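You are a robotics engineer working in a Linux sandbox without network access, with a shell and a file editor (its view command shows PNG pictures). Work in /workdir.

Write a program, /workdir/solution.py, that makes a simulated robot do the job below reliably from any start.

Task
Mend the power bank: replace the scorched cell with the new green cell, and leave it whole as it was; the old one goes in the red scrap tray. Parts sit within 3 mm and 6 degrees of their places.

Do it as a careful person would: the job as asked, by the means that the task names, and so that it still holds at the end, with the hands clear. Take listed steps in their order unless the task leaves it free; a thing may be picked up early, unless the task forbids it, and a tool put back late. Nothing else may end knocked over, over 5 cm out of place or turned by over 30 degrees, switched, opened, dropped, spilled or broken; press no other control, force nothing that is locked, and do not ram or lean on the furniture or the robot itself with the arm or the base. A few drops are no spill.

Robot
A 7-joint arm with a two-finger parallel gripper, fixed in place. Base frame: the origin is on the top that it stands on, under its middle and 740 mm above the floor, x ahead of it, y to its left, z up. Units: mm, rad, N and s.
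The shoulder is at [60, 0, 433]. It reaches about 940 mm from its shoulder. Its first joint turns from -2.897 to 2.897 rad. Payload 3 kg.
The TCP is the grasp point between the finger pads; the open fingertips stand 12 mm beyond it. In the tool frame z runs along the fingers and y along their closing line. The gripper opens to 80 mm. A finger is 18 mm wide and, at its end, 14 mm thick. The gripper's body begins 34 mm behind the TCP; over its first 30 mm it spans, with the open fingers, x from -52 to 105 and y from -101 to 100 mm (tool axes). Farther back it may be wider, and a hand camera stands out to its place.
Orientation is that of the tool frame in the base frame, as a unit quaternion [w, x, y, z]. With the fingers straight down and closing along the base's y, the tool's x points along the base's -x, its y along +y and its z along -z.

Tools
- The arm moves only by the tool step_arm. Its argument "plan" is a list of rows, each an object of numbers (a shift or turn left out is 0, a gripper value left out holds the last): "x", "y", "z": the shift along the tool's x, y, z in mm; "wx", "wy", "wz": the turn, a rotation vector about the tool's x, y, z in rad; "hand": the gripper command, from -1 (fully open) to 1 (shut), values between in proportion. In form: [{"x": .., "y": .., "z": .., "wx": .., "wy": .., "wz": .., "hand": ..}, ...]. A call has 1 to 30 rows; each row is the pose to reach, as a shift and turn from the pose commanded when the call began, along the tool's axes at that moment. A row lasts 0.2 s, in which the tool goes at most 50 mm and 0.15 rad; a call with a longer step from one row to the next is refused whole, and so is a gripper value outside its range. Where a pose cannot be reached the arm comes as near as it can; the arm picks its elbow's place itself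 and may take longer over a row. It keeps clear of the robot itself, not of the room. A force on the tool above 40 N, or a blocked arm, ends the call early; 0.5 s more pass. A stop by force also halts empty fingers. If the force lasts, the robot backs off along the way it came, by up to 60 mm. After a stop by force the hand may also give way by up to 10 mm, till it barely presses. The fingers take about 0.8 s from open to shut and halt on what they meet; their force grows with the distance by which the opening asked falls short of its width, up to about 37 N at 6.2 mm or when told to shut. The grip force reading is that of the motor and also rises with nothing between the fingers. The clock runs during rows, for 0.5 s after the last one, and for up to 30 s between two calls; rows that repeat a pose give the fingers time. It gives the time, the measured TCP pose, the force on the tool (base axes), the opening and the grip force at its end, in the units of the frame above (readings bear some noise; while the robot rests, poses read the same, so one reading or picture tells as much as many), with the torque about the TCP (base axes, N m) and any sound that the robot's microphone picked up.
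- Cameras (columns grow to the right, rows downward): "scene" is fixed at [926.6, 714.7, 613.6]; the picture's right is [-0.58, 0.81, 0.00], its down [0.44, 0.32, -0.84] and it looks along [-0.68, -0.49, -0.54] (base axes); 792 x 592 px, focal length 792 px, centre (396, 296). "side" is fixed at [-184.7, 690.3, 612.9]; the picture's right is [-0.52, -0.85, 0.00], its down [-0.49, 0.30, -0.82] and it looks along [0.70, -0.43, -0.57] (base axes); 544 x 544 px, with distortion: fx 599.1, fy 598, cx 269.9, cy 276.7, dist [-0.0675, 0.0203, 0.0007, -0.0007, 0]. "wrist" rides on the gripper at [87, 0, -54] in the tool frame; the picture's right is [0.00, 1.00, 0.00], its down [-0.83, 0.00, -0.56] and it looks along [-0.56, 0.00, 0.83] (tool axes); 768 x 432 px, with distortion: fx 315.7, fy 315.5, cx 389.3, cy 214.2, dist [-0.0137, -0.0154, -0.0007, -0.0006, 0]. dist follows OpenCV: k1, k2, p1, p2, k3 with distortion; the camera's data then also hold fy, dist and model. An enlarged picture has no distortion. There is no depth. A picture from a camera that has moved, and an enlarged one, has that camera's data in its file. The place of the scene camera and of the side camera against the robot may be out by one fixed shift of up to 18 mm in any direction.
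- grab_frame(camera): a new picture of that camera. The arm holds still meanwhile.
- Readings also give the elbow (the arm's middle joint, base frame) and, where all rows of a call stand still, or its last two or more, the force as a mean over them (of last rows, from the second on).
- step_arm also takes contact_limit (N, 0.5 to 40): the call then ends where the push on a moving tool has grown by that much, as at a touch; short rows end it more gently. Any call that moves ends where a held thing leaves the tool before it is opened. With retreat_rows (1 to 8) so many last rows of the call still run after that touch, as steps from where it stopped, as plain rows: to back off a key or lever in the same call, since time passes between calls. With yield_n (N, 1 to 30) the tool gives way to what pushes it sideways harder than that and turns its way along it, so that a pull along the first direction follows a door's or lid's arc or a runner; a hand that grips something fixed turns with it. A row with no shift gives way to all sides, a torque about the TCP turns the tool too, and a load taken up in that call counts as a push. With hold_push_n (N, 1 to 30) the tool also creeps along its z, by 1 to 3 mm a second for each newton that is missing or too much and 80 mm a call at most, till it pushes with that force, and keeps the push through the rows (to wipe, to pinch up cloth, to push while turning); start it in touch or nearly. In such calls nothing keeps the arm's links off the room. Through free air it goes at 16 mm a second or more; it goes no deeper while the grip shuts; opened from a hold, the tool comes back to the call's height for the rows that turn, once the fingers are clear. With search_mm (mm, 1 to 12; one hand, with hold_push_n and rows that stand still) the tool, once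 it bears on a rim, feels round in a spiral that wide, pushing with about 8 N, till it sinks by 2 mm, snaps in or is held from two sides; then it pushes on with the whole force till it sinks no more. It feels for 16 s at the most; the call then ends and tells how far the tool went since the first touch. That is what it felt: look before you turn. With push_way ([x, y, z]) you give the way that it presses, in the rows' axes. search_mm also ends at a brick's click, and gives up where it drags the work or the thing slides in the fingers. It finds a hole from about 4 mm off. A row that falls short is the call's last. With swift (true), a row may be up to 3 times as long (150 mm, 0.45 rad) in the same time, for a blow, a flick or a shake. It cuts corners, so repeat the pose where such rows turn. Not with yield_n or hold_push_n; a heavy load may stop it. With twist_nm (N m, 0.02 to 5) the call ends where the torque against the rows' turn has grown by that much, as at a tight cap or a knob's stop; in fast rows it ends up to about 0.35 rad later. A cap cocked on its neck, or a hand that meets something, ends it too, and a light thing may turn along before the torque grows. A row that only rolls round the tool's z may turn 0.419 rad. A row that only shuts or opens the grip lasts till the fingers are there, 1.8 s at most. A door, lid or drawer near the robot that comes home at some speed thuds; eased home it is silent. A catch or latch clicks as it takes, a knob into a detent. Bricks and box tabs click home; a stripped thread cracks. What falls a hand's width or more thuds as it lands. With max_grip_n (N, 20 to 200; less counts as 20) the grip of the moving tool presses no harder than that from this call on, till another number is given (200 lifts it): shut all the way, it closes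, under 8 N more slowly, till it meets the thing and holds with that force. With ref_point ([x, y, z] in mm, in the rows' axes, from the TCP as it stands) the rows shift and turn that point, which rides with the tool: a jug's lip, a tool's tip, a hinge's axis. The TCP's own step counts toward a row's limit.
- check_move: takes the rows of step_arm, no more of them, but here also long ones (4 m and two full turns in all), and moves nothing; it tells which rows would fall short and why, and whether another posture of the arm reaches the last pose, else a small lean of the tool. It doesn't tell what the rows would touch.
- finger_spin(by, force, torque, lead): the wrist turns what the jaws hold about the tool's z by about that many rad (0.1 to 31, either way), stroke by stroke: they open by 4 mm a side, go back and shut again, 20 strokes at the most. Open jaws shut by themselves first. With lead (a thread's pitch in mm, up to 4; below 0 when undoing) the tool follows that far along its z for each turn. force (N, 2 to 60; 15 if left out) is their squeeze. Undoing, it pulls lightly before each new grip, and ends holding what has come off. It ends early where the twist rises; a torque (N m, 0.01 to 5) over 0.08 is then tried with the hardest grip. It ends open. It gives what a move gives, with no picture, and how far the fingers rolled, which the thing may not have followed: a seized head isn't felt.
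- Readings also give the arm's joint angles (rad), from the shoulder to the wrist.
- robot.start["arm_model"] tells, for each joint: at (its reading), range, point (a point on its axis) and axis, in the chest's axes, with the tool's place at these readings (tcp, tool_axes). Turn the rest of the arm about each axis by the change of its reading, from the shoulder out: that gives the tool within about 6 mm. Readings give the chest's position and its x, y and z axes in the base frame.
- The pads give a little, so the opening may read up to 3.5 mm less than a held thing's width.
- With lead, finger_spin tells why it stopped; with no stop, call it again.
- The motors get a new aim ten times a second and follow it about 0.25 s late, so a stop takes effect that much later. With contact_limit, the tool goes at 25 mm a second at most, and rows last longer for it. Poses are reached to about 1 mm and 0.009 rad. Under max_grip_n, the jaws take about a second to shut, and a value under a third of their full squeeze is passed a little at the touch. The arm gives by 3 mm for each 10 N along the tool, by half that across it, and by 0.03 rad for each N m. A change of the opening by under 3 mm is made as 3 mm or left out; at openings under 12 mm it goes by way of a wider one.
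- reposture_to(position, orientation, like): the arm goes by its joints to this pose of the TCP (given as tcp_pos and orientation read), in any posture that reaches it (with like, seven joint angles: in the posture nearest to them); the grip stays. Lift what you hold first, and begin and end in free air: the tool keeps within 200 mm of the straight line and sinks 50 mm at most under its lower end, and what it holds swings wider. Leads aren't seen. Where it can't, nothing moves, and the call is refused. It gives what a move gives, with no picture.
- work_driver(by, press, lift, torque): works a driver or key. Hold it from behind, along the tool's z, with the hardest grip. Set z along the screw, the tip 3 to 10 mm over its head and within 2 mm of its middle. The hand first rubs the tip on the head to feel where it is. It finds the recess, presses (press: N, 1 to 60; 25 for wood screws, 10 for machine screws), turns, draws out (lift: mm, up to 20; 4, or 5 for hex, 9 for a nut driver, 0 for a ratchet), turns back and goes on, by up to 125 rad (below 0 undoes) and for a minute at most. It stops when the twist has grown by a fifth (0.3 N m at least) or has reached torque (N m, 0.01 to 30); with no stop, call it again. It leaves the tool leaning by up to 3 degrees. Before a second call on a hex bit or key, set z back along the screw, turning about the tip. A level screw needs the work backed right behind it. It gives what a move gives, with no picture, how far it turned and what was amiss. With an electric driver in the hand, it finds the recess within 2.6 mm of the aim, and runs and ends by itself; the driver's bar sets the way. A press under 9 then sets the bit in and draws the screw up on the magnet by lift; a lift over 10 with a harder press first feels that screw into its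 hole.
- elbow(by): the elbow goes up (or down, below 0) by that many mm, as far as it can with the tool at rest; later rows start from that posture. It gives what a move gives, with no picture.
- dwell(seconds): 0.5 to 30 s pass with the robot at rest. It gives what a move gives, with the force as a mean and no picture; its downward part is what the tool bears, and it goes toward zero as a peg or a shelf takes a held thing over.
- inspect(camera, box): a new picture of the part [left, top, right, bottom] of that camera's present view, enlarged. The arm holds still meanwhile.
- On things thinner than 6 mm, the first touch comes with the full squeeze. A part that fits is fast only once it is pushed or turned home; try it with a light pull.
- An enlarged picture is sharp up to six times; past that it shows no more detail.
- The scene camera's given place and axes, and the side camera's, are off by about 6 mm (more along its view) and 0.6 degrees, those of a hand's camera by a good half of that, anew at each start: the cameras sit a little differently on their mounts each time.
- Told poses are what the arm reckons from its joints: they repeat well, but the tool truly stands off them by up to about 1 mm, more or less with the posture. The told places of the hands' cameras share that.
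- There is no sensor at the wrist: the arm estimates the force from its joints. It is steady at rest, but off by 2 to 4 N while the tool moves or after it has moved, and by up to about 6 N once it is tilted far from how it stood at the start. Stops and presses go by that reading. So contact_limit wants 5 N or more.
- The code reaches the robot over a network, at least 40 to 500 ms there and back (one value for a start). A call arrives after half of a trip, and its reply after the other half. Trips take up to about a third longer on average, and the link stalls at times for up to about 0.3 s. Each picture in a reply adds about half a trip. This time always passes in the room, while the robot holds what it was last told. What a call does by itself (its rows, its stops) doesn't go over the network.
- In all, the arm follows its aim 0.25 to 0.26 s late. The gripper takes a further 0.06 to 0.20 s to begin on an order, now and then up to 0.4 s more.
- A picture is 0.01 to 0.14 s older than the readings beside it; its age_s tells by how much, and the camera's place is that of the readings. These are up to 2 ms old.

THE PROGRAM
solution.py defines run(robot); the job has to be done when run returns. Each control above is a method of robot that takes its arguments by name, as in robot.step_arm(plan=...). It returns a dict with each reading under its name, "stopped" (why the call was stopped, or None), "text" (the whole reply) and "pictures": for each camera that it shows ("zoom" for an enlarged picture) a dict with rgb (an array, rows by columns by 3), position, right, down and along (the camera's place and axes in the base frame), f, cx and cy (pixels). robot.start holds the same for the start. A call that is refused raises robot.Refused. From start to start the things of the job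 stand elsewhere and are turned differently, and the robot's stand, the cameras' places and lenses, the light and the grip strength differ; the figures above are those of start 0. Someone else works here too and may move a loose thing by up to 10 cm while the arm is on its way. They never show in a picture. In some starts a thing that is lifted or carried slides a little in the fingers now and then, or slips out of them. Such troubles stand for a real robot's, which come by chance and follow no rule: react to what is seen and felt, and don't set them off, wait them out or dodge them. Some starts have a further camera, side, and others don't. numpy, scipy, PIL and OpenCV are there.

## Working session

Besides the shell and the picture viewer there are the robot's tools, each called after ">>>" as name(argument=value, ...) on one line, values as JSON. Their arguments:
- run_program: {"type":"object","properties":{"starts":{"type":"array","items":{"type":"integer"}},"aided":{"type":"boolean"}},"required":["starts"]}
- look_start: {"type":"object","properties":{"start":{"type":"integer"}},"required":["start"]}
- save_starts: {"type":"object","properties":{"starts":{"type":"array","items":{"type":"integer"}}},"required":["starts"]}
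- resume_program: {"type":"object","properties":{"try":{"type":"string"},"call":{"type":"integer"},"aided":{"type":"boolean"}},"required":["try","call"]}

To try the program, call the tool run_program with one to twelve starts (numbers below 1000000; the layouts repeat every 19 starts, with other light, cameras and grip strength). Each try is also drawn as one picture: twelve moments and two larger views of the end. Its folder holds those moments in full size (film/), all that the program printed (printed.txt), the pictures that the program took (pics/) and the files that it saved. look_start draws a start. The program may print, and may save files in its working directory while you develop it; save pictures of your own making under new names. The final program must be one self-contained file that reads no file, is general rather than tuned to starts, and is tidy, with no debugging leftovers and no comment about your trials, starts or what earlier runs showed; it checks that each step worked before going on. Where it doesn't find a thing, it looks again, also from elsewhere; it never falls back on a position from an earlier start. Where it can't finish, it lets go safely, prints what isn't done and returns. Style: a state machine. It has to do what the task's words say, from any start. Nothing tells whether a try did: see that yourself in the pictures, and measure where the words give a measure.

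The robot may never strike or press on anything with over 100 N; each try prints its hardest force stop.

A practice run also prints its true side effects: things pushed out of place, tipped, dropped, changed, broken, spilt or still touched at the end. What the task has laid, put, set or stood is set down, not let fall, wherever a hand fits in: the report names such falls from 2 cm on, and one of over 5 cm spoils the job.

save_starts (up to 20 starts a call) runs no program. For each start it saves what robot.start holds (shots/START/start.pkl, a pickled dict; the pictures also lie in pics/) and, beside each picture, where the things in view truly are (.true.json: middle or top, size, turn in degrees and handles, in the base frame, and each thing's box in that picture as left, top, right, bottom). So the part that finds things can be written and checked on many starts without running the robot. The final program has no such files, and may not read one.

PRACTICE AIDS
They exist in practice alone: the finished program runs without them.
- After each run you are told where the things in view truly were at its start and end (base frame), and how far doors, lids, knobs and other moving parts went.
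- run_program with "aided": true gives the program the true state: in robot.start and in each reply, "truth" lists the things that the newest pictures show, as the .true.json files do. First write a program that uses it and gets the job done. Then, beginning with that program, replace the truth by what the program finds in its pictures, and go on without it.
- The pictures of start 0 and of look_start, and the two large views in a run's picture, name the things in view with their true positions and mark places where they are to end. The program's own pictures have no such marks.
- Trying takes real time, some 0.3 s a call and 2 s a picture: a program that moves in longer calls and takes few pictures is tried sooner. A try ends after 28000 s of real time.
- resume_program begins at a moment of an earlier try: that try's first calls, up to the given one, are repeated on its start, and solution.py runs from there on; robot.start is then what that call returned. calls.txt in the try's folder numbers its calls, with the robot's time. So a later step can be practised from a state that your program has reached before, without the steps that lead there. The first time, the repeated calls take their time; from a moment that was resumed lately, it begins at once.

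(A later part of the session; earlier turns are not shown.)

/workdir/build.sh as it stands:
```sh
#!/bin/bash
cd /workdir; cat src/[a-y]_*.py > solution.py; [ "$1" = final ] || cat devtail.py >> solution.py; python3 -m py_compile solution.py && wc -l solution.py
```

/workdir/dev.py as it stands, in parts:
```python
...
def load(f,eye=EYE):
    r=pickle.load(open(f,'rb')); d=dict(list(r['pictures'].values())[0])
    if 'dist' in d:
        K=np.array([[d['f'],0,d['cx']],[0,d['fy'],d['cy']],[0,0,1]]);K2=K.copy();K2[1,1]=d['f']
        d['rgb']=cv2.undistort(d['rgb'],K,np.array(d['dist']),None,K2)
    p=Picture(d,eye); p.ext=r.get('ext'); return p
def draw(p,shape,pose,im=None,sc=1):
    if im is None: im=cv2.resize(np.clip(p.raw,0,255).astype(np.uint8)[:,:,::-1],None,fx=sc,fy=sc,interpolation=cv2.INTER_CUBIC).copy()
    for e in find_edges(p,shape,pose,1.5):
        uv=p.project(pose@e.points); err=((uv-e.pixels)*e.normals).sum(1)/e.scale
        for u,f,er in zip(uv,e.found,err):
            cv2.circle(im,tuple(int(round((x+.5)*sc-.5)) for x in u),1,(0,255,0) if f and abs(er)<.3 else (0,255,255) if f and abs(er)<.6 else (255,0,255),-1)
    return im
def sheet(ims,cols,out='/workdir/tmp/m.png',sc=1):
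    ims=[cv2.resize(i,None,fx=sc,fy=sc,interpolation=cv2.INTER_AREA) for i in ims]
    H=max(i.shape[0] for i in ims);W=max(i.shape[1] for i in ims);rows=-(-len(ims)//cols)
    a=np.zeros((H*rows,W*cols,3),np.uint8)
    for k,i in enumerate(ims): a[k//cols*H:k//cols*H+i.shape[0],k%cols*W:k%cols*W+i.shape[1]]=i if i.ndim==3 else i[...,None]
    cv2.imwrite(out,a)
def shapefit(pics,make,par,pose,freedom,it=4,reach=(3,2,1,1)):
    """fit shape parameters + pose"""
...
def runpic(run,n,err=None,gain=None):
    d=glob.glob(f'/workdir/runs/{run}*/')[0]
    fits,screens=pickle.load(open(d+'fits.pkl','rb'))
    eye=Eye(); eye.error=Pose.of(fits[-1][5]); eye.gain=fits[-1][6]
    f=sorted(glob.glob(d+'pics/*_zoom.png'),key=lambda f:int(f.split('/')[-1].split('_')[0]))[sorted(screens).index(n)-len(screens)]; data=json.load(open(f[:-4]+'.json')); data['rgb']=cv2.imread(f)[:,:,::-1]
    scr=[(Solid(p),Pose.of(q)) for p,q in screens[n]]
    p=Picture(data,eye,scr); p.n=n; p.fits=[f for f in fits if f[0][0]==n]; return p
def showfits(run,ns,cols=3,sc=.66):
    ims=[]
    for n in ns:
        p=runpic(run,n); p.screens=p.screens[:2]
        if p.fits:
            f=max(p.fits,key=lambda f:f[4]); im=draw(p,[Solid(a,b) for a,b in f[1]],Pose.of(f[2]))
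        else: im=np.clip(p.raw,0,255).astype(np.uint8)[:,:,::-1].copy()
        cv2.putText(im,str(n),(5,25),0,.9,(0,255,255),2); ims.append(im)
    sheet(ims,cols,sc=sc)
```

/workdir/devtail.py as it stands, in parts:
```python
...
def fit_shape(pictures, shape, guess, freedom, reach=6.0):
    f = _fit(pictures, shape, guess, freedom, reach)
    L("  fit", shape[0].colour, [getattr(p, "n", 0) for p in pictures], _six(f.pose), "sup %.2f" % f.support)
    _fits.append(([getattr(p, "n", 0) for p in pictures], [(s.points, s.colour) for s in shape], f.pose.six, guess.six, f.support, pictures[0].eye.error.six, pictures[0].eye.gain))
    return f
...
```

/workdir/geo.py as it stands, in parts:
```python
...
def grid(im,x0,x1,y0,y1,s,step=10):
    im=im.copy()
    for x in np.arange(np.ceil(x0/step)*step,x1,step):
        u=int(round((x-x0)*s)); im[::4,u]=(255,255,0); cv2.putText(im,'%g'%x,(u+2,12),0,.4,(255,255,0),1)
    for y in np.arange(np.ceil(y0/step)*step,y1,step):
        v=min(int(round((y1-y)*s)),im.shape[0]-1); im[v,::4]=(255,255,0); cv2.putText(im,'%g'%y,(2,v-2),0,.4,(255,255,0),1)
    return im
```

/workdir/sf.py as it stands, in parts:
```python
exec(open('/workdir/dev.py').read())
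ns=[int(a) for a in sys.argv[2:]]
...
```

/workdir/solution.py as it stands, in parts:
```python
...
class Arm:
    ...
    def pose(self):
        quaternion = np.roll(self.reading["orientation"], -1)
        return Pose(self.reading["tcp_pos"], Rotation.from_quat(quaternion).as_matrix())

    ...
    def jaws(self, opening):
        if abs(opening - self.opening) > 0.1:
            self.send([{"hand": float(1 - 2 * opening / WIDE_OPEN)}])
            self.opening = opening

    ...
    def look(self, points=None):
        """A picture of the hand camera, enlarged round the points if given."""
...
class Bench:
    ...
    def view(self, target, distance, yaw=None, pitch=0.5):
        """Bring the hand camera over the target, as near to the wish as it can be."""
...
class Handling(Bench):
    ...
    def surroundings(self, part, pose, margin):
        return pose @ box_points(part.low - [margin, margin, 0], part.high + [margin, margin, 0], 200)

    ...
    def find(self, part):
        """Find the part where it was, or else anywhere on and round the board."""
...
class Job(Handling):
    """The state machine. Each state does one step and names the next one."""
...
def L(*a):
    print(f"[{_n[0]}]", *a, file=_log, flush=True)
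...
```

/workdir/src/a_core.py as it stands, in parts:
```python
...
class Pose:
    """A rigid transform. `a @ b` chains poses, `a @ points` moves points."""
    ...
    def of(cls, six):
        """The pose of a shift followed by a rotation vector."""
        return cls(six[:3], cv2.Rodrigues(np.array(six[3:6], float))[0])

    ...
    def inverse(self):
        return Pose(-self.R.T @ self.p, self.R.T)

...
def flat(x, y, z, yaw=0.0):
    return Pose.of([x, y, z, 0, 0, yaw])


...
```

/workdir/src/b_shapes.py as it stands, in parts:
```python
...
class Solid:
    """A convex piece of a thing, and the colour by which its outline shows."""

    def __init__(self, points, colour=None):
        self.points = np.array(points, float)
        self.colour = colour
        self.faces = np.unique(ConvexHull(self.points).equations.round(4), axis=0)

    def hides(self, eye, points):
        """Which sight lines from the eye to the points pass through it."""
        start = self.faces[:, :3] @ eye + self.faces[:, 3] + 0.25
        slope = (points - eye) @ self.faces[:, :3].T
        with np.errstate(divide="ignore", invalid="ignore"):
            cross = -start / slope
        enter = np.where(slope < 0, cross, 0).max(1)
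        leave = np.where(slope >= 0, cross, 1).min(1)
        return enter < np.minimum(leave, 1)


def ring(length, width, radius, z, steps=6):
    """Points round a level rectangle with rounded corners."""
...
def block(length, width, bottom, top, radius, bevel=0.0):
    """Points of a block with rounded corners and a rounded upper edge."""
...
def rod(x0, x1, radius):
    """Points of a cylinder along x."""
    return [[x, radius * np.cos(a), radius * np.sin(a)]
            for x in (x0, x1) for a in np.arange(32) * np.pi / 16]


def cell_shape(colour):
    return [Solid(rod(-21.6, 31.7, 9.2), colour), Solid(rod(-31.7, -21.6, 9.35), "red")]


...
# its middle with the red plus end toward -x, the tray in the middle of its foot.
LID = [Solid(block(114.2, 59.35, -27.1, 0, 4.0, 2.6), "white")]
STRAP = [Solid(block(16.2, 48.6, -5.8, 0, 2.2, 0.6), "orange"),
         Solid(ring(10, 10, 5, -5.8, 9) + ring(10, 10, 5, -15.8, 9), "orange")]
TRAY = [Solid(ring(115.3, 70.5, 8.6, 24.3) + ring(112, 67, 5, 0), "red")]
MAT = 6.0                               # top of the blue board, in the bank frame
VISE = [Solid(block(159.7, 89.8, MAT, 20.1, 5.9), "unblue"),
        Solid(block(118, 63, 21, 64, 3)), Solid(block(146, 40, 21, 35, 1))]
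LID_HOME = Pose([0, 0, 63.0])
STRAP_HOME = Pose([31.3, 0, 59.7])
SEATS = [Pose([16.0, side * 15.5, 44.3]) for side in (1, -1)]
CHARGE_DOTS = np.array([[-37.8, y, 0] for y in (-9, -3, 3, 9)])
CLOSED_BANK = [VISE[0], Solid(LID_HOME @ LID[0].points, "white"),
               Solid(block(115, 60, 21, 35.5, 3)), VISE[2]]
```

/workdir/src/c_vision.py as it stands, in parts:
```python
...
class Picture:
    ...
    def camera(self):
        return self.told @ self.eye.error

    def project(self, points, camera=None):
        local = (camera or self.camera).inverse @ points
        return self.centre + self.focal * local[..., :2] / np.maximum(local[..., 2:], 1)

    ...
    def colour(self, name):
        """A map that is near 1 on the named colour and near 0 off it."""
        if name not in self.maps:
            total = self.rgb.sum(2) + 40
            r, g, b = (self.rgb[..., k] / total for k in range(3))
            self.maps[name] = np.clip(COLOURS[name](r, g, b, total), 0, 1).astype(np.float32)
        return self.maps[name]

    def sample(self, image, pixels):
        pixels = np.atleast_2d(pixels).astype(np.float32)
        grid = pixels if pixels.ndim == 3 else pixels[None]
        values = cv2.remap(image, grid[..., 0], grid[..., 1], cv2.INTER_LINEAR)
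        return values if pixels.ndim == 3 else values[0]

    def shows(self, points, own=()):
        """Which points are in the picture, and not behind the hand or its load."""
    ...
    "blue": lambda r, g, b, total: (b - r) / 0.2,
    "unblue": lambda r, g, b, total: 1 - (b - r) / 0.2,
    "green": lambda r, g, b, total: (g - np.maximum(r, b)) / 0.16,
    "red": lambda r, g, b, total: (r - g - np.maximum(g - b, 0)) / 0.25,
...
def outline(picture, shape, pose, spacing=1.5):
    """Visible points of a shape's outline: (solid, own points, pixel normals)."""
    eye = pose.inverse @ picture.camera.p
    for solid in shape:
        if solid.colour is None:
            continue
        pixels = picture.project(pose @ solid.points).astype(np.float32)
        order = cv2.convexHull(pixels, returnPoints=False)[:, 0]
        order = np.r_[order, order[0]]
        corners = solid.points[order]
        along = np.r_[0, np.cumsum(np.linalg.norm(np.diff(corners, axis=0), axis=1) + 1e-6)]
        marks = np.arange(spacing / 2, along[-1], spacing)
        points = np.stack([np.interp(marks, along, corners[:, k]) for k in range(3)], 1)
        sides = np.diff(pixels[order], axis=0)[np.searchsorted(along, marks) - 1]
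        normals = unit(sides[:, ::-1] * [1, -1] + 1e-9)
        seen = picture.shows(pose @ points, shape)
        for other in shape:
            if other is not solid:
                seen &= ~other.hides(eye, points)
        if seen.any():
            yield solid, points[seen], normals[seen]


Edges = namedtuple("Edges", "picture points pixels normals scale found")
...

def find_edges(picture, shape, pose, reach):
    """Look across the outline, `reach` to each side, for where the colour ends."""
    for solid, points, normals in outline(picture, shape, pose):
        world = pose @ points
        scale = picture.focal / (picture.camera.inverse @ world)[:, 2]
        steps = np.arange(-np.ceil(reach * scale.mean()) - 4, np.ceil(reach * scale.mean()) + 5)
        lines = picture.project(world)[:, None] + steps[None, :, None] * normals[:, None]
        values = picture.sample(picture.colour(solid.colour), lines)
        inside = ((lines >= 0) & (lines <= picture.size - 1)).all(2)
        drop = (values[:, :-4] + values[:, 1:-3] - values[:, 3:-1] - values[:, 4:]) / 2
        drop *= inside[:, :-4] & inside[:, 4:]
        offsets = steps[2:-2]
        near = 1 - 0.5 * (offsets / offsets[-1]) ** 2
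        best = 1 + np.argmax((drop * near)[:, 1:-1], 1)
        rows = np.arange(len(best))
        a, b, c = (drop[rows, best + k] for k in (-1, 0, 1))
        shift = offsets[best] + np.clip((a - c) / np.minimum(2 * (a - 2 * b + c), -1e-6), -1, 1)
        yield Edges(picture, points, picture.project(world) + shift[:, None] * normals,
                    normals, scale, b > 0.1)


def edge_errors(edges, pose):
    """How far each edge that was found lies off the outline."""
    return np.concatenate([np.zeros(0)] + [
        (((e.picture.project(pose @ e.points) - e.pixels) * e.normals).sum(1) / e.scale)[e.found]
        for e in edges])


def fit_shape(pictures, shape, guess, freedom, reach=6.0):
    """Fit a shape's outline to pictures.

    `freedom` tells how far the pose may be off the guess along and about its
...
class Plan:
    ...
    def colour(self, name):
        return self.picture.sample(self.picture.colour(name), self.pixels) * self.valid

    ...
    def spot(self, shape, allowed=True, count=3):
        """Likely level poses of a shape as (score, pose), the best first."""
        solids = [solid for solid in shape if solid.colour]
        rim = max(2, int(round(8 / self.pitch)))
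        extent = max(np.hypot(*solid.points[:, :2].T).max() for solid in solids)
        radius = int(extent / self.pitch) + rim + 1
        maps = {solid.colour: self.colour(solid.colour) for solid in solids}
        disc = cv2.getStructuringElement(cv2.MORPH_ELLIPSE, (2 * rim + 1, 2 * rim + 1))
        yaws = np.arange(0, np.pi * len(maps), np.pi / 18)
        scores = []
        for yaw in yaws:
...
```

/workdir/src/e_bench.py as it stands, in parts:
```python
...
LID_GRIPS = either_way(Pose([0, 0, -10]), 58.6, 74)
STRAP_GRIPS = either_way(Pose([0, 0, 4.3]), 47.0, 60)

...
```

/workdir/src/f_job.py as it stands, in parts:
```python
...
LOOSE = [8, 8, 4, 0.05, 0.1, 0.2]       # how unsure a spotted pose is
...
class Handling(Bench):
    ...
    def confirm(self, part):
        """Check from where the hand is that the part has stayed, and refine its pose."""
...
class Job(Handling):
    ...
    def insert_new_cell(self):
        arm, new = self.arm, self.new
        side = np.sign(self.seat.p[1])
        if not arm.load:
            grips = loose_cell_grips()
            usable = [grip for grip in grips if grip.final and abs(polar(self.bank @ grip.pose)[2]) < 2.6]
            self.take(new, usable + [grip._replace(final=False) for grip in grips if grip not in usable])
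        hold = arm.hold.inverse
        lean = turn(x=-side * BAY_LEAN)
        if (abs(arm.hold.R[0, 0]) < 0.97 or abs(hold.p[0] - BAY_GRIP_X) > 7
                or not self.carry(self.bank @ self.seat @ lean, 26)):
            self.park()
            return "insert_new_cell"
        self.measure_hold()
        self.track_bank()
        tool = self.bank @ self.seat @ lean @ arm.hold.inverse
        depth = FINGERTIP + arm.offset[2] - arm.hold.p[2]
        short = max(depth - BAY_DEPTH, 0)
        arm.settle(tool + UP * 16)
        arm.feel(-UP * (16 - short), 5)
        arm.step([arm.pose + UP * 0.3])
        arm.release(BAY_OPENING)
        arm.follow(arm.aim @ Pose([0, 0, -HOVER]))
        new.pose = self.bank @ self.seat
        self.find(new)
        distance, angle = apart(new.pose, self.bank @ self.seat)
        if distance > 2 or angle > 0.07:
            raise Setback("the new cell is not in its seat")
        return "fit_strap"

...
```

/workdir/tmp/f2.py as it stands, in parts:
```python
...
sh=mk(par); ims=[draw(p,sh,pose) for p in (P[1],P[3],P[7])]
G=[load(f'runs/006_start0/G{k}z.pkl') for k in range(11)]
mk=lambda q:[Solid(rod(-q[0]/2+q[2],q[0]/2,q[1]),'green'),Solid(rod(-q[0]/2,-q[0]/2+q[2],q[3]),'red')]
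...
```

View /workdir/tmp/m.png

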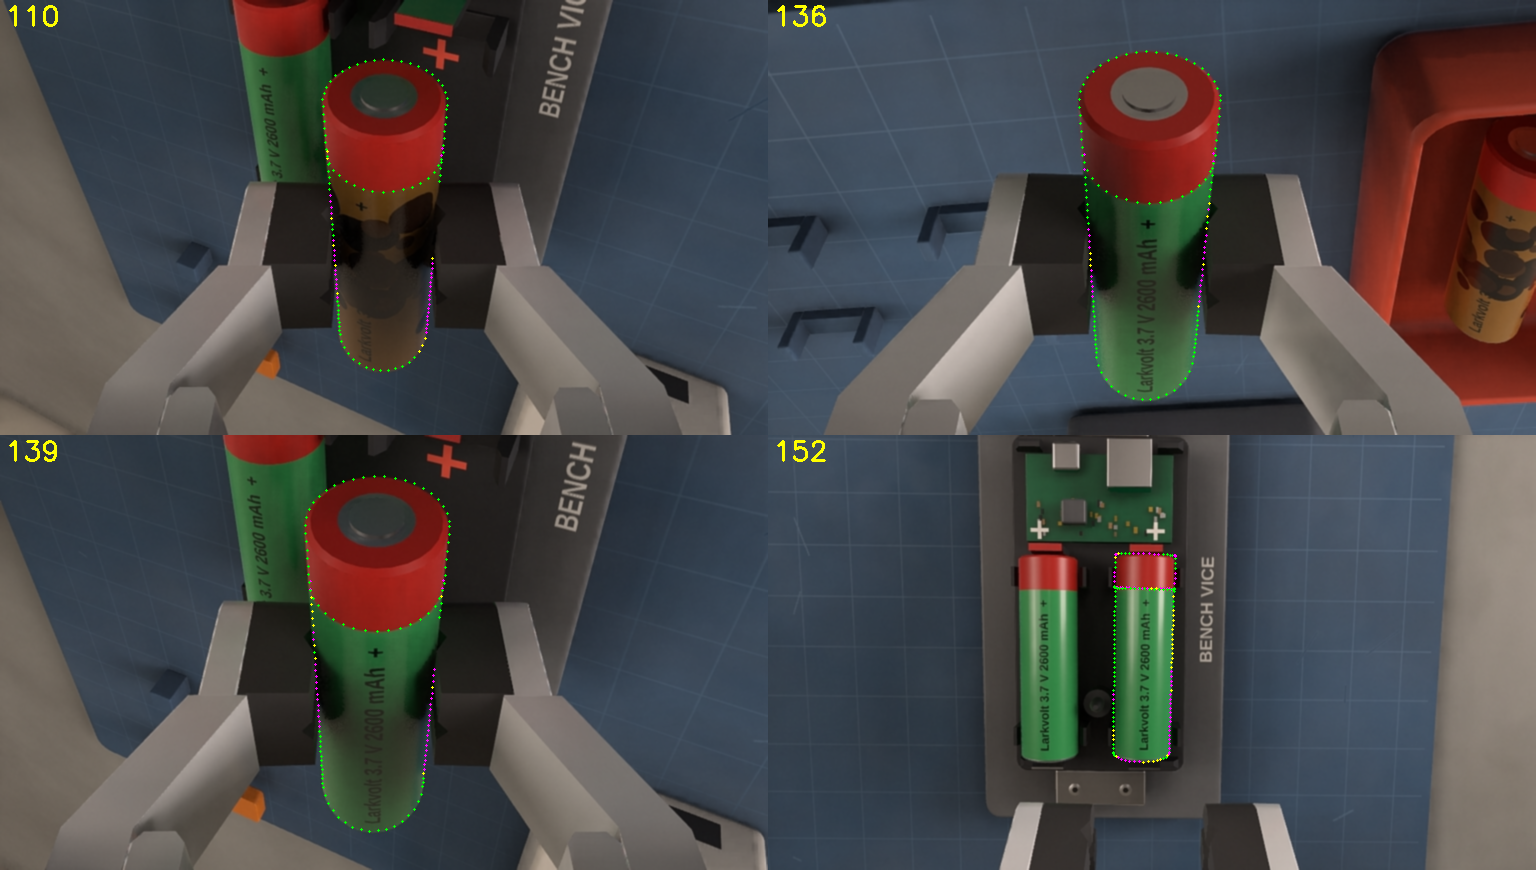

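```bash
cd /workdir && python3 - <<'E'
s=open('src/c_vision.py').read()
a=s.index('def find_edges'); b=s.index('def edge_errors')
s=s[:a]+'''def find_edges(picture, shape, pose, reach):
    """Look across the outline, `reach` to each side, for where the colour ends."""
    for solid, points, normals in outline(picture, shape, pose):
        world = pose @ points
        scale = picture.focal / (picture.camera.inverse @ world)[:, 2]
        rows = np.arange(len(points))

        def across(image, middles, steps):
            return picture.sample(image, middles[:, None] + steps[:, None] * normals[:, None])

        count = np.ceil(reach * scale.mean()) + 1
        steps = np.arange(-count - 2, count + 3)
        values = across(picture.colour(solid.colour), picture.project(world), steps)
        drop = (values[:, :-4] + values[:, 1:-3] - values[:, 3:-1] - values[:, 4:]) / 2
        best = np.argmax(drop * (1 - 0.5 * (steps[2:-2] / count) ** 2), 1)
        found = drop[rows, best] > 0.1
        pixels = picture.project(world) + steps[best + 2, None] * normals

        # A colour map spreads into dark surroundings; the plain picture doesn't.
        rgb = across(picture.rgb, pixels, np.arange(-4.0, 5.0))
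        profile = np.einsum("nsc,nc->ns", rgb, rgb[:, :2].sum(1) - rgb[:, -2:].sum(1))
        slope = profile[:, :-2] - profile[:, 2:]
        best = 1 + np.argmax(slope[:, 1:-1], 1)
        a, b, c = (slope[rows, best + k] for k in (-1, 0, 1))
        shift = best - 3 + np.clip((a - c) / np.minimum(2 * (a - 2 * b + c), -1e-6), -1, 1)
        pixels += shift[:, None] * normals
        found &= ((pixels > 2) & (pixels < picture.size - 3)).all(1)
        yield Edges(picture, points, pixels, normals, scale, found)


'''+s[b:]
s=s.replace("values = cv2.remap(image, grid[..., 0], grid[..., 1], cv2.INTER_LINEAR)","values = cv2.remap(image, grid[..., 0], grid[..., 1], cv2.INTER_LINEAR,\n                           borderMode=cv2.BORDER_REPLICATE)")
open('src/c_vision.py','w').write(s)
E
./build.sh && cat >> solution.py <<'E'
def _orbit(self):
    self.arm.jaws(80)
    for part in (self.strap, self.new, self.lid):
        self.find(part); L("ORBIT", part.name)
        for k,(yaw,pitch) in enumerate([(-1.2,.5),(-.6,0),(0,-.2),(0,.55),(.8,.2),(1.57,-.15),(2.2,0.1),(3.0,-.1),(3.1,.5)]):
            self.view(part.pose.p,125+part.high[0]*.6,yaw,pitch); self.arm.look(self.surroundings(part,part.pose,8))
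    return "done"
Job.scrap_old_cell=_orbit
E
```

```text
1386 solution.py
```

>>> run_program(starts=[0], aided=true)

```text
start 0: the program ran to its end; ended at 222 s after 220 calls; force stops 0; side effects: none; picture: runs/017_start0/film.png
truly, at the start (base frame, mm): green cell middle [235.0, 282.0, 15.0], turned 173.0 degrees; power bank lid middle [475.0, 280.0, 49.0], turned -180.0 degrees; red scrap tray top [290.0, 365.0, 10.0], turned -180.0 degrees; scrap tray middle [290.0, 365.0, 19.0], turned -180.0 degrees; clamped power bank middle [475.0, 280.0, 29.0], turned -180.0 degrees
truly, at the end (base frame, mm): green cell middle [491.0, 265.0, 45.0], turned 180.0 degrees; green cell middle [235.0, 282.0, 15.0], turned 173.0 degrees; cell strap middle [690.0, 199.0, 14.0], turned 179.0 degrees; power bank lid middle [645.0, 305.0, 20.0], turned -180.0 degrees; scorched cell middle [491.0, 296.0, 45.0], turned 180.0 degrees; red scrap tray top [290.0, 365.0, 10.0], turned -180.0 degrees; clamped power bank middle [475.0, 280.0, 29.0], turned 180.0 degrees; blue job board middle [475.0, 265.0, 9.0], turned -180.0 degrees; scrap tray middle [290.0, 365.0, 19.0], turned -180.0 degrees; power bank leaflet middle [397.0, -27.0, 133.0], turned 171.0 degrees
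The power bank is mended and the scorched cell is in the scrap tray.
```

```bash
cd /workdir && grep -n "ORBIT\|  cal " runs/017_start0/log.txt; cat > tmp/f5.py <<'E'
exec(open('/workdir/dev.py').read())
fits,screens=pickle.load(open('runs/017_start0/fits.pkl','rb'))
import re
marks=[int(re.match(r'\[(\d+)',l).group(1)) for l in open('runs/017_start0/log.txt') if 'ORBIT' in l]
ns=sorted(screens); ims=[]
def group(k): 
    i=ns.index(marks[k]); P=[runpic('017',n) for n in ns[i:i+10]]; return P,Pose.of(P[0].fits[0][2])
C=[runpic('017',n) for n in ns[1:8]]; B=Pose.of([f for f in fits if len(f[0])==7][-1][2]); print('bank',B.six)
par,pose,m=shapefit(C,lambda q:[Solid(block(q[0],q[1],6,q[2],q[3],q[4]),'unblue')]+VISE[1:],[159.7,89.8,20,6,0.5],B,[1,1,0,0,0,1]); print('vise',par,(B.inverse@pose).six,m)
par,pose,m=shapefit(C,lambda q:[Solid(block(q[0],q[1],-q[2],0,q[3],q[4]),'white')],[114,59,27,4,2.5],B@LID_HOME,[1,1,1,0,0,1]); print('lid home',par,(B.inverse@pose).six,m)
P,g=group(2)
par,pose,m=shapefit(P,lambda q:[Solid(block(q[0],q[1],-q[2],0,q[3],q[4]),'white')],[114,59,27,4,2.5],g,[1,1,1,0,0,1]); print('lid mat',par,pose.six,m)
P,g=group(0)
mk=lambda q:[Solid(block(q[0],q[1],-q[2],0,q[3],q[4]),'orange'),Solid(ring(q[5],q[5],q[5]/2,-q[2],9)+ring(q[5],q[5],q[5]/2,-q[6],9),'orange')]
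par,pose,m=shapefit(P,mk,[16,48,6,2,1,10,15.5],g,[1,1,1,1,1,1]); print('strap',par,pose.six,m); ims+=[draw(p,mk(par),pose) for p in (P[3],P[5],P[6])]
for p in P: print('  ',fit_shape([p],mk(par),pose,LOOSE).pose.p-pose.p,end='')
print()
P,g=group(1)
mk=lambda q:[Solid(rod(-q[0]/2+q[2],q[0]/2-q[5],q[1])+rod(0,q[0]/2,q[1]-q[5]),'green'),Solid(rod(-q[0]/2+q[4],-q[0]/2+q[2],q[3])+rod(-q[0]/2,-25,q[3]-q[4]),'red')]
par,pose,m=shapefit(P,mk,[64,9.2,10,9.3,.8,.8],g,[1,1,1,0,1,1]); print('cell',par,pose.six,m); ims+=[draw(p,mk(par),pose) for p in (P[3],P[4],P[8])]
for p in P: print('  ',fit_shape([p],mk(par),pose,[8,8,4,0,.1,.2]).pose.p-pose.p,end='')
print()
G=[load(f'runs/006_start0/G{k}z.pkl') for k in range(11)]; B0=flat(475.53,280.62,0,.0005)
par,pose,m=shapefit(G,mk,par,B0@flat(16.3,-15.6,45),[1,1,1,0,1,1]); print('good',par,(B0.inverse@pose).six,m)
sheet(ims,3,sc=.66)
E
python3 tmp/f5.py
```

```text
16:[25]   cal [-0.26  2.55 -2.43  1.63  3.48 -6.31] [475.51 280.47   0.27] 0.008075447160216489 [0.92 1.   1.1 ]
121:[90] ORBIT strap
140:[126] ORBIT new cell
159:[162] ORBIT lid
bank [475.512 280.469   0.265   0.      0.      0.   ]
vise [159.128  89.471  20.289   5.561  -0.297] [ 0.03   0.021  0.     0.     0.    -0.   ] 0.07090960974880162
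lid home [113.951  59.097  27.074   3.874   2.14 ] [-0.032 -0.    62.74   0.     0.    -0.002] 0.0787860433591819
lid mat [113.954  59.056  26.332   3.535   0.393] [645.942 305.322  32.657  -0.     -0.002   0.006] 0.11024731025492042
strap [15.532 47.598  5.59   1.714 -0.299 10.531 15.262] [690.262 200.128  20.845   0.001  -0.016  -0.012] 0.08647212654518377
   [ 0.156  0.164 -0.082]   [-0.096 -0.588 -0.3  ]   [ 0.187  0.107 -0.025]   [-0.035  0.122 -0.085]   [ 0.293  0.145 -0.144]   [-0.039  0.001  0.416]   [-0.144  0.122 -0.683]   [ 0.034 -0.485 -0.181]   [ 0.128 -0.252  0.037]   [-0.053 -0.627 -0.217]
cell [63.975  9.103 10.571  9.191  0.938  0.052] [235.507 282.94   14.641  -0.002  -0.004  -0.119] 0.17729422244237503
   [-0.106 -0.41   0.481]   [0.128 0.208 0.047]   [-0.204  0.15   0.521]   [-0.548  0.064  0.76 ]   [0.204 0.089 0.031]   [-0.172  0.133  0.373]   [-0.187 -0.18   0.053]   [ 0.463 -0.853  1.215]   [ 0.712 -0.34   0.827]   [-0.001 -0.378  0.233]
good [63.884  9.193 10.446  9.27   0.748  0.214] [ 15.975 -15.61   44.272   0.     -0.002  -0.001] 0.13075096448434934
```

View /workdir/tmp/m.png

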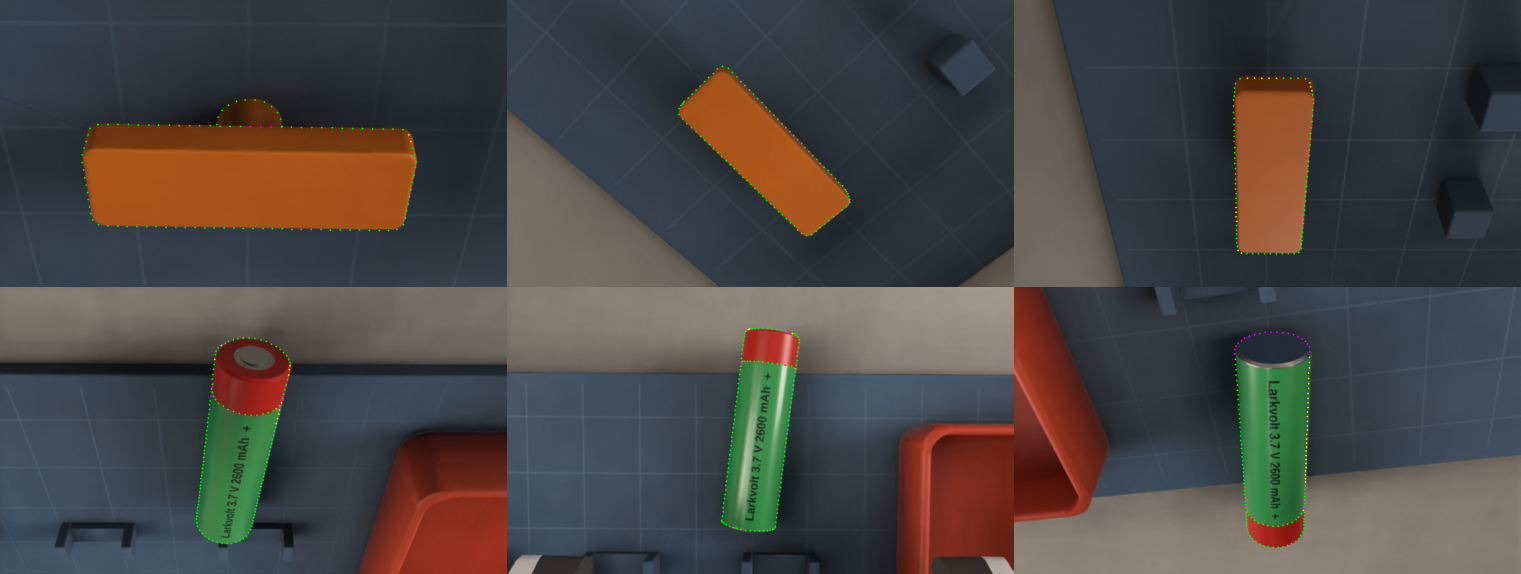

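```bash
cd /workdir && python3 - <<'E'
s=open('src/b_shapes.py').read()
s=s.replace('''    """A convex piece of a thing, and the colour by which its outline shows."""

    def __init__(self, points, colour=None):
        self.points = np.array(points, float)
        self.colour = colour
''','''    """A convex piece of a thing, and the colour by which its outline shows.

    A `faint` one shows only against the thing's other pieces.
    """

    def __init__(self, points, colour=None, faint=False):
        self.points = np.array(points, float)
        self.colour = colour
        self.faint = faint
''')
s=s.replace('''    return [Solid(rod(-21.6, 31.7, 9.2), colour), Solid(rod(-31.7, -21.6, 9.35), "red")]
''','''    return [Solid(rod(-21.5, 31.8, 9.15), colour),
            Solid(rod(-31.1, -21.5, 9.22) + rod(-32, -31.1, 8.35), "red"),
            Solid(rod(31.8, 32.6, 9.1), "not " + colour, faint=True)]
''')
s=s.replace('block(114.2, 59.35, -27.1, 0, 4.0, 2.6)','block(114, 59.1, -27.1, 0, 3.9, 2.2)')
s=s.replace('block(16.2, 48.6, -5.8, 0, 2.2, 0.6)','block(15.7, 47.7, -6, 0, 1.8, 0.5)').replace('ring(10, 10, 5, -5.8, 9) + ring(10, 10, 5, -15.8, 9)','ring(10.4, 10.4, 5.2, -6, 9) + ring(10.4, 10.4, 5.2, -15.7, 9)')
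s=s.replace('block(159.7, 89.8, MAT, 20.1, 5.9), "unblue"','block(159.3, 89.5, MAT, 20.5, 5.6), "not blue"').replace('[31.3, 0, 59.7]','[31.3, 0, 60.5]').replace('[16.0, side * 15.5, 44.3]','[16.0, side * 15.55, 44.4]')
s=s.replace('CHARGE_DOTS = np.array([[-37.8, y, 0] for y in (-9, -3, 3, 9)])\n','')
open('src/b_shapes.py','w').write(s)
s=open('src/c_vision.py').read()
s=s.replace('''        if name not in self.maps:
''','''        if name.startswith("not "):
            return 1 - self.colour(name[4:])
        if name not in self.maps:
''').replace('''    "unblue": lambda r, g, b, total: 1 - (b - r) / 0.2,\n''','')
s=s.replace('''        for other in shape:
            if other is not solid:
                seen &= ~other.hides(eye, points)
''','''        others = [other for other in shape if other is not solid]
        for other in others:
            seen &= ~other.hides(eye, points)
        if solid.faint:
            seen &= np.any([other.hides(eye, 2 * points - eye) for other in others], 0)
''').replace("solids = [solid for solid in shape if solid.colour]","solids = [solid for solid in shape if solid.colour and not solid.faint]")
open('src/c_vision.py','w').write(s)
s=open('src/e_bench.py').read()
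s=s.replace("Pose([0, 0, 4.3]), 47.0","Pose([0, 0, 3.6]), 47.0")
open('src/e_bench.py','w').write(s)
s=open('devtail.py').read()
s=s.replace("[(s.points, s.colour) for s in shape]","[(s.points, s.colour, s.faint) for s in shape]")
open('devtail.py','w').write(s)
s=open('dev.py').read()
s=s.replace("[Solid(a,b) for a,b in f[1]]","[Solid(*a) for a in f[1]]")
open('dev.py','w').write(s)
E
cat > tmp/f6.py <<'E'
exec(open('/workdir/dev.py').read())
B=flat(475.61,280.6,.38,np.radians(.035)); ims=[]
for n,c in ((110,'brown'),(113,'brown'),(136,'green'),(139,'green'),(152,'green'),(155,'green'),(158,'green')):
    p=runpic('016',n); T=p.screens[0][1]; p.screens=p.screens[:2]; sh=cell_shape(c)
    f=fit_shape([p],sh,Pose.of(p.fits[0][3]),[4,1,4,0,.2,.03] if n<150 else [8,8,4,0,.1,.2],4)
    print(n,(T.inverse@f.pose).p if n<150 else (B.inverse@f.pose).six,round(f.support,2)); ims.append(draw(p,sh,f.pose))
p=runpic('017',sorted(pickle.load(open('runs/017_start0/fits.pkl','rb'))[1])[-12]); f=fit_shape([p],sh,flat(235.5,283,14.7,-.119),[8,8,4,0,.1,.2]); print(f.pose.six,f.support); ims.append(draw(p,sh,f.pose))
sheet(ims,3,sc=.66)
E
python3 tmp/f6.py
```

```text
110 [-4.557 -0.031  8.837] 0.74
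113 [-4.283  0.084  9.211] 0.57
136 [-4.119  0.199  6.166] 0.83
139 [-3.562  0.255  5.733] 0.74
152 [16.039 15.26  45.164  0.     0.015 -0.005] 0.88
155 [15.707 15.115 45.868  0.     0.054 -0.004] 0.91
158 [15.601 15.217 45.895  0.     0.052 -0.005] 0.91
[235.992 282.63   14.98   -0.     -0.005  -0.123] 0.9230769230769231
```

View /workdir/tmp/m.png

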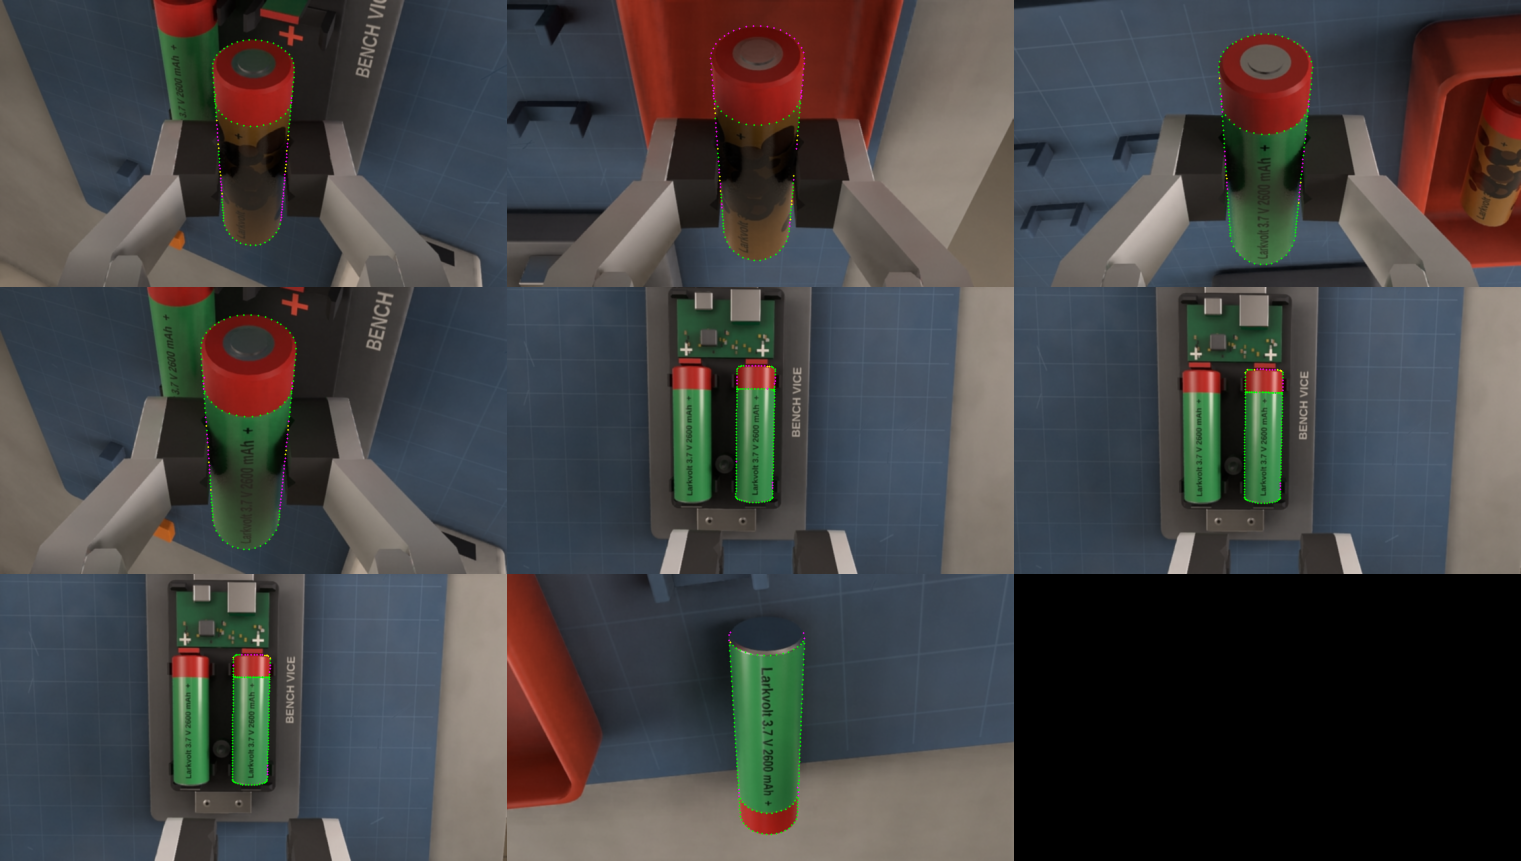

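```bash
cd /workdir && python3 - <<'E'
s=open('src/f_job.py').read()
s=s.replace('''        new.pose = self.bank @ self.seat
        self.find(new)
''','''        new.pose = self.bank @ self.seat
        self.confirm(new)
        self.view(new.pose.p, 150)
        self.confirm(new)
''')
open('src/f_job.py','w').write(s)
E
./build.sh
```

```text
1396 solution.py
```

>>> run_program(starts=[0,1,2,3,4,5], aided=true)

```text
start 0: the program ran to its end; ended at 270 s after 241 calls; force stops 0; side effects: none; picture: runs/018_start0/film.png
truly, at the start (base frame, mm): green cell middle [235.0, 282.0, 15.0], turned 173.0 degrees; power bank lid middle [475.0, 280.0, 49.0], turned -180.0 degrees; red scrap tray top [290.0, 365.0, 10.0], turned -180.0 degrees; scrap tray middle [290.0, 365.0, 19.0], turned -180.0 degrees; clamped power bank middle [475.0, 280.0, 29.0], turned -180.0 degrees
truly, at the end (base frame, mm): green cell middle [491.0, 264.0, 45.0], turned 180.0 degrees; green cell middle [491.0, 295.0, 45.0], turned -180.0 degrees; cell strap middle [690.0, 199.0, 14.0], turned 180.0 degrees; power bank lid middle [645.0, 304.0, 20.0], turned -179.0 degrees; scorched cell middle [291.0, 367.0, 19.0], turned 180.0 degrees; red scrap tray top [290.0, 365.0, 10.0], turned 180.0 degrees; clamped power bank middle [475.0, 280.0, 29.0], turned 180.0 degrees; blue job board middle [475.0, 265.0, 9.0], turned -180.0 degrees; scrap tray middle [290.0, 365.0, 19.0], turned 180.0 degrees; power bank leaflet middle [397.0, -27.0, 133.0], turned 171.0 degrees
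While putting the strap back: the vise has been moved.
While putting the strap back: the vise has been moved.
While putting the strap back: the vise has been moved.
While putting the strap back: the vise has been moved.
While putting the strap back: the vise has been moved.
While putting the strap back: the vise has been moved.
Not done: putting the strap back; putting the lid back; checking the result

start 1: the program ran to its end; ended at 305 s after 311 calls; force stops 0; side effects: none; picture: runs/018_start1/film.png
truly, at the start (base frame, mm): green cell middle [293.0, -49.0, 15.0], turned -162.0 degrees; power bank lid middle [499.0, -173.0, 49.0], turned 135.0 degrees; red scrap tray top [428.0, 18.0, 10.0], turned 135.0 degrees; scrap tray middle [428.0, 18.0, 19.0], turned 135.0 degrees; clamped power bank middle [499.0, -173.0, 29.0], turned 135.0 degrees; blue job board middle [488.0, -184.0, 9.0], turned 135.0 degrees
truly, at the end (base frame, mm): green cell middle [499.0, -196.0, 45.0], turned 135.0 degrees; green cell middle [520.0, -174.0, 45.0], turned 135.0 degrees; cell strap middle [594.0, -383.0, 14.0], turned 135.0 degrees; power bank lid middle [637.0, -276.0, 20.0], turned 135.0 degrees; scorched cell middle [427.0, 16.0, 19.0], turned 135.0 degrees; red scrap tray top [428.0, 18.0, 10.0], turned 135.0 degrees; clamped power bank middle [499.0, -173.0, 29.0], turned 135.0 degrees; blue job board middle [488.0, -184.0, 9.0], turned 135.0 degrees; scrap tray middle [428.0, 18.0, 19.0], turned 135.0 degrees; power bank leaflet middle [329.0, -427.0, 133.0], turned 129.0 degrees
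While taking off the strap: the vise has been moved.
While putting the strap back: the vise has been moved.
While putting the strap back: the vise has been moved.
While putting the strap back: the vise has been moved.
While putting the strap back: the vise has been moved.
While putting the strap back: the vise has been moved.
While putting the strap back: the vise has been moved.
Not done: putting the strap back; putting the lid back; checking the result

start 2: the program ran to its end; ended at 254 s after 272 calls; force stops 0; side effects: none; picture: runs/018_start2/film.png
truly, at the start (base frame, mm): green cell middle [214.0, 267.0, 15.0], turned -85.0 degrees; power bank lid middle [425.0, 280.0, 49.0], turned -180.0 degrees; red scrap tray top [240.0, 365.0, 10.0], turned -180.0 degrees; power bank leaflet middle [401.0, -27.0, 133.0], turned 172.0 degrees; clamped power bank middle [425.0, 280.0, 29.0], turned -180.0 degrees; blue job board middle [425.0, 265.0, 9.0], turned -180.0 degrees; scrap tray middle [240.0, 365.0, 19.0], turned -180.0 degrees
truly, at the end (base frame, mm): green cell middle [441.0, 265.0, 45.0], turned 180.0 degrees; green cell middle [441.0, 295.0, 45.0], turned -180.0 degrees; cell strap middle [640.0, 200.0, 14.0], turned 180.0 degrees; power bank lid middle [595.0, 305.0, 20.0], turned -179.0 degrees; scorched cell middle [241.0, 365.0, 19.0], turned -180.0 degrees; red scrap tray top [240.0, 365.0, 10.0], turned 180.0 degrees; clamped power bank middle [425.0, 280.0, 29.0], turned -180.0 degrees; blue job board middle [425.0, 265.0, 9.0], turned -180.0 degrees; scrap tray middle [240.0, 365.0, 19.0], turned 180.0 degrees; power bank leaflet middle [401.0, -27.0, 133.0], turned 172.0 degrees
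While measuring the power bank: the views of the bank don't agree.
While putting the strap back: the vise has been moved.
While putting the strap back: the vise has been moved.
While putting the strap back: the vise has been moved.
While putting the strap back: the vise has been moved.
While putting the strap back: the vise has been moved.
While putting the strap back: the vise has been moved.
Not done: putting the strap back; putting the lid back; checking the result

start 3: the program ran to its end; ended at 428 s after 306 calls; force stops 0; side effects: none; picture: runs/018_start3/film.png
truly, at the start (base frame, mm): green cell middle [580.0, 143.0, 15.0], turned 89.0 degrees; power bank lid middle [475.0, 180.0, 49.0], turned -180.0 degrees; red scrap tray top [290.0, 265.0, 10.0], turned -180.0 degrees; power bank leaflet middle [499.0, -126.0, 133.0], turned 174.0 degrees; clamped power bank middle [475.0, 180.0, 29.0], turned -180.0 degrees; blue job board middle [475.0, 165.0, 9.0], turned -180.0 degrees
truly, at the end (base frame, mm): green cell middle [491.0, 165.0, 45.0], turned -180.0 degrees; green cell middle [491.0, 195.0, 45.0], turned 180.0 degrees; cell strap middle [689.0, 159.0, 14.0], turned -180.0 degrees; power bank lid middle [645.0, 264.0, 20.0], turned 180.0 degrees; scorched cell middle [289.0, 261.0, 19.0], turned -179.0 degrees; red scrap tray top [290.0, 265.0, 10.0], turned -180.0 degrees; clamped power bank middle [475.0, 180.0, 29.0], turned -180.0 degrees; blue job board middle [475.0, 165.0, 9.0], turned -180.0 degrees; scrap tray middle [290.0, 265.0, 19.0], turned -180.0 degrees; power bank leaflet middle [499.0, -126.0, 133.0], turned 174.0 degrees
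While putting the scorched cell in the scrap tray: the scorched cell has left the fingers.
While putting the scorched cell in the scrap tray: there is no way to grip the scorched cell.
While putting the scorched cell in the scrap tray: there is no way to grip the scorched cell.
While putting the strap back: the vise has been moved.
While putting the strap back: the vise has been moved.
While putting the strap back: the vise has been moved.
While putting the strap back: the vise has been moved.
While putting the strap back: the vise has been moved.
While putting the strap back: the vise has been moved.
Not done: putting the strap back; putting the lid back; checking the result

start 4: the program ran to its end; ended at 207 s after 108 calls; force stops 0; side effects: none; picture: runs/018_start4/film.png
truly, at the start (base frame, mm): green cell middle [303.0, -61.0, 15.0], turned 24.0 degrees; power bank lid middle [499.0, -173.0, 49.0], turned 135.0 degrees; red scrap tray top [428.0, 18.0, 10.0], turned 135.0 degrees; scrap tray middle [428.0, 18.0, 19.0], turned 135.0 degrees; clamped power bank middle [499.0, -173.0, 29.0], turned 135.0 degrees
truly, at the end (base frame, mm): green cell middle [303.0, -61.0, 15.0], turned 24.0 degrees; power bank lid middle [499.0, -173.0, 49.0], turned 135.0 degrees; red scrap tray top [428.0, 18.0, 10.0], turned 135.0 degrees; power bank leaflet middle [279.0, -404.0, 133.0], turned 129.0 degrees; pencil middle [-157.0, -272.0, 89.0], turned -164.0 degrees
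While finding the power bank: no power bank is in sight.
While finding the power bank: no power bank is in sight.
While finding the power bank: no power bank is in sight.
While finding the power bank: no power bank is in sight.
While finding the power bank: no power bank is in sight.
While finding the power bank: no power bank is in sight.
Not done: finding the power bank; measuring the power bank; finding the new cell and the scrap tray; taking off the lid; telling which cell is scorched; taking off the strap; putting the scorched cell in the scrap tray; putting in the new cell; putting the strap back; putting the lid back; checking the result

start 5: the program ran to its end; ended at 250 s after 244 calls; force stops 0; side effects: none; picture: runs/018_start5/film.png
truly, at the start (base frame, mm): green cell middle [241.0, 280.0, 15.0], turned 134.0 degrees; power bank lid middle [475.0, 280.0, 49.0], turned -180.0 degrees; red scrap tray top [290.0, 365.0, 10.0], turned -180.0 degrees; clamped power bank middle [475.0, 280.0, 29.0], turned -180.0 degrees; blue job board middle [475.0, 265.0, 9.0], turned -180.0 degrees; scrap tray middle [290.0, 365.0, 19.0], turned -180.0 degrees
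truly, at the end (base frame, mm): green cell middle [491.0, 265.0, 45.0], turned -180.0 degrees; green cell middle [492.0, 295.0, 45.0], turned -180.0 degrees; cell strap middle [690.0, 201.0, 14.0], turned 180.0 degrees; power bank lid middle [645.0, 305.0, 20.0], turned 180.0 degrees; scorched cell middle [290.0, 365.0, 19.0], turned -180.0 degrees; red scrap tray top [290.0, 365.0, 10.0], turned -180.0 degrees; clamped power bank middle [475.0, 280.0, 29.0], turned 180.0 degrees; blue job board middle [475.0, 265.0, 9.0], turned -180.0 degrees; scrap tray middle [290.0, 365.0, 19.0], turned -180.0 degrees; power bank leaflet middle [585.0, -38.0, 133.0], turned 172.0 degrees
While putting the strap back: the vise has been moved.
While putting the strap back: the vise has been moved.
While putting the strap back: the vise has been moved.
While putting the strap back: the vise has been moved.
While putting the strap back: the vise has been moved.
While putting the strap back: the vise has been moved.
Not done: putting the strap back; putting the lid back; checking the result
```

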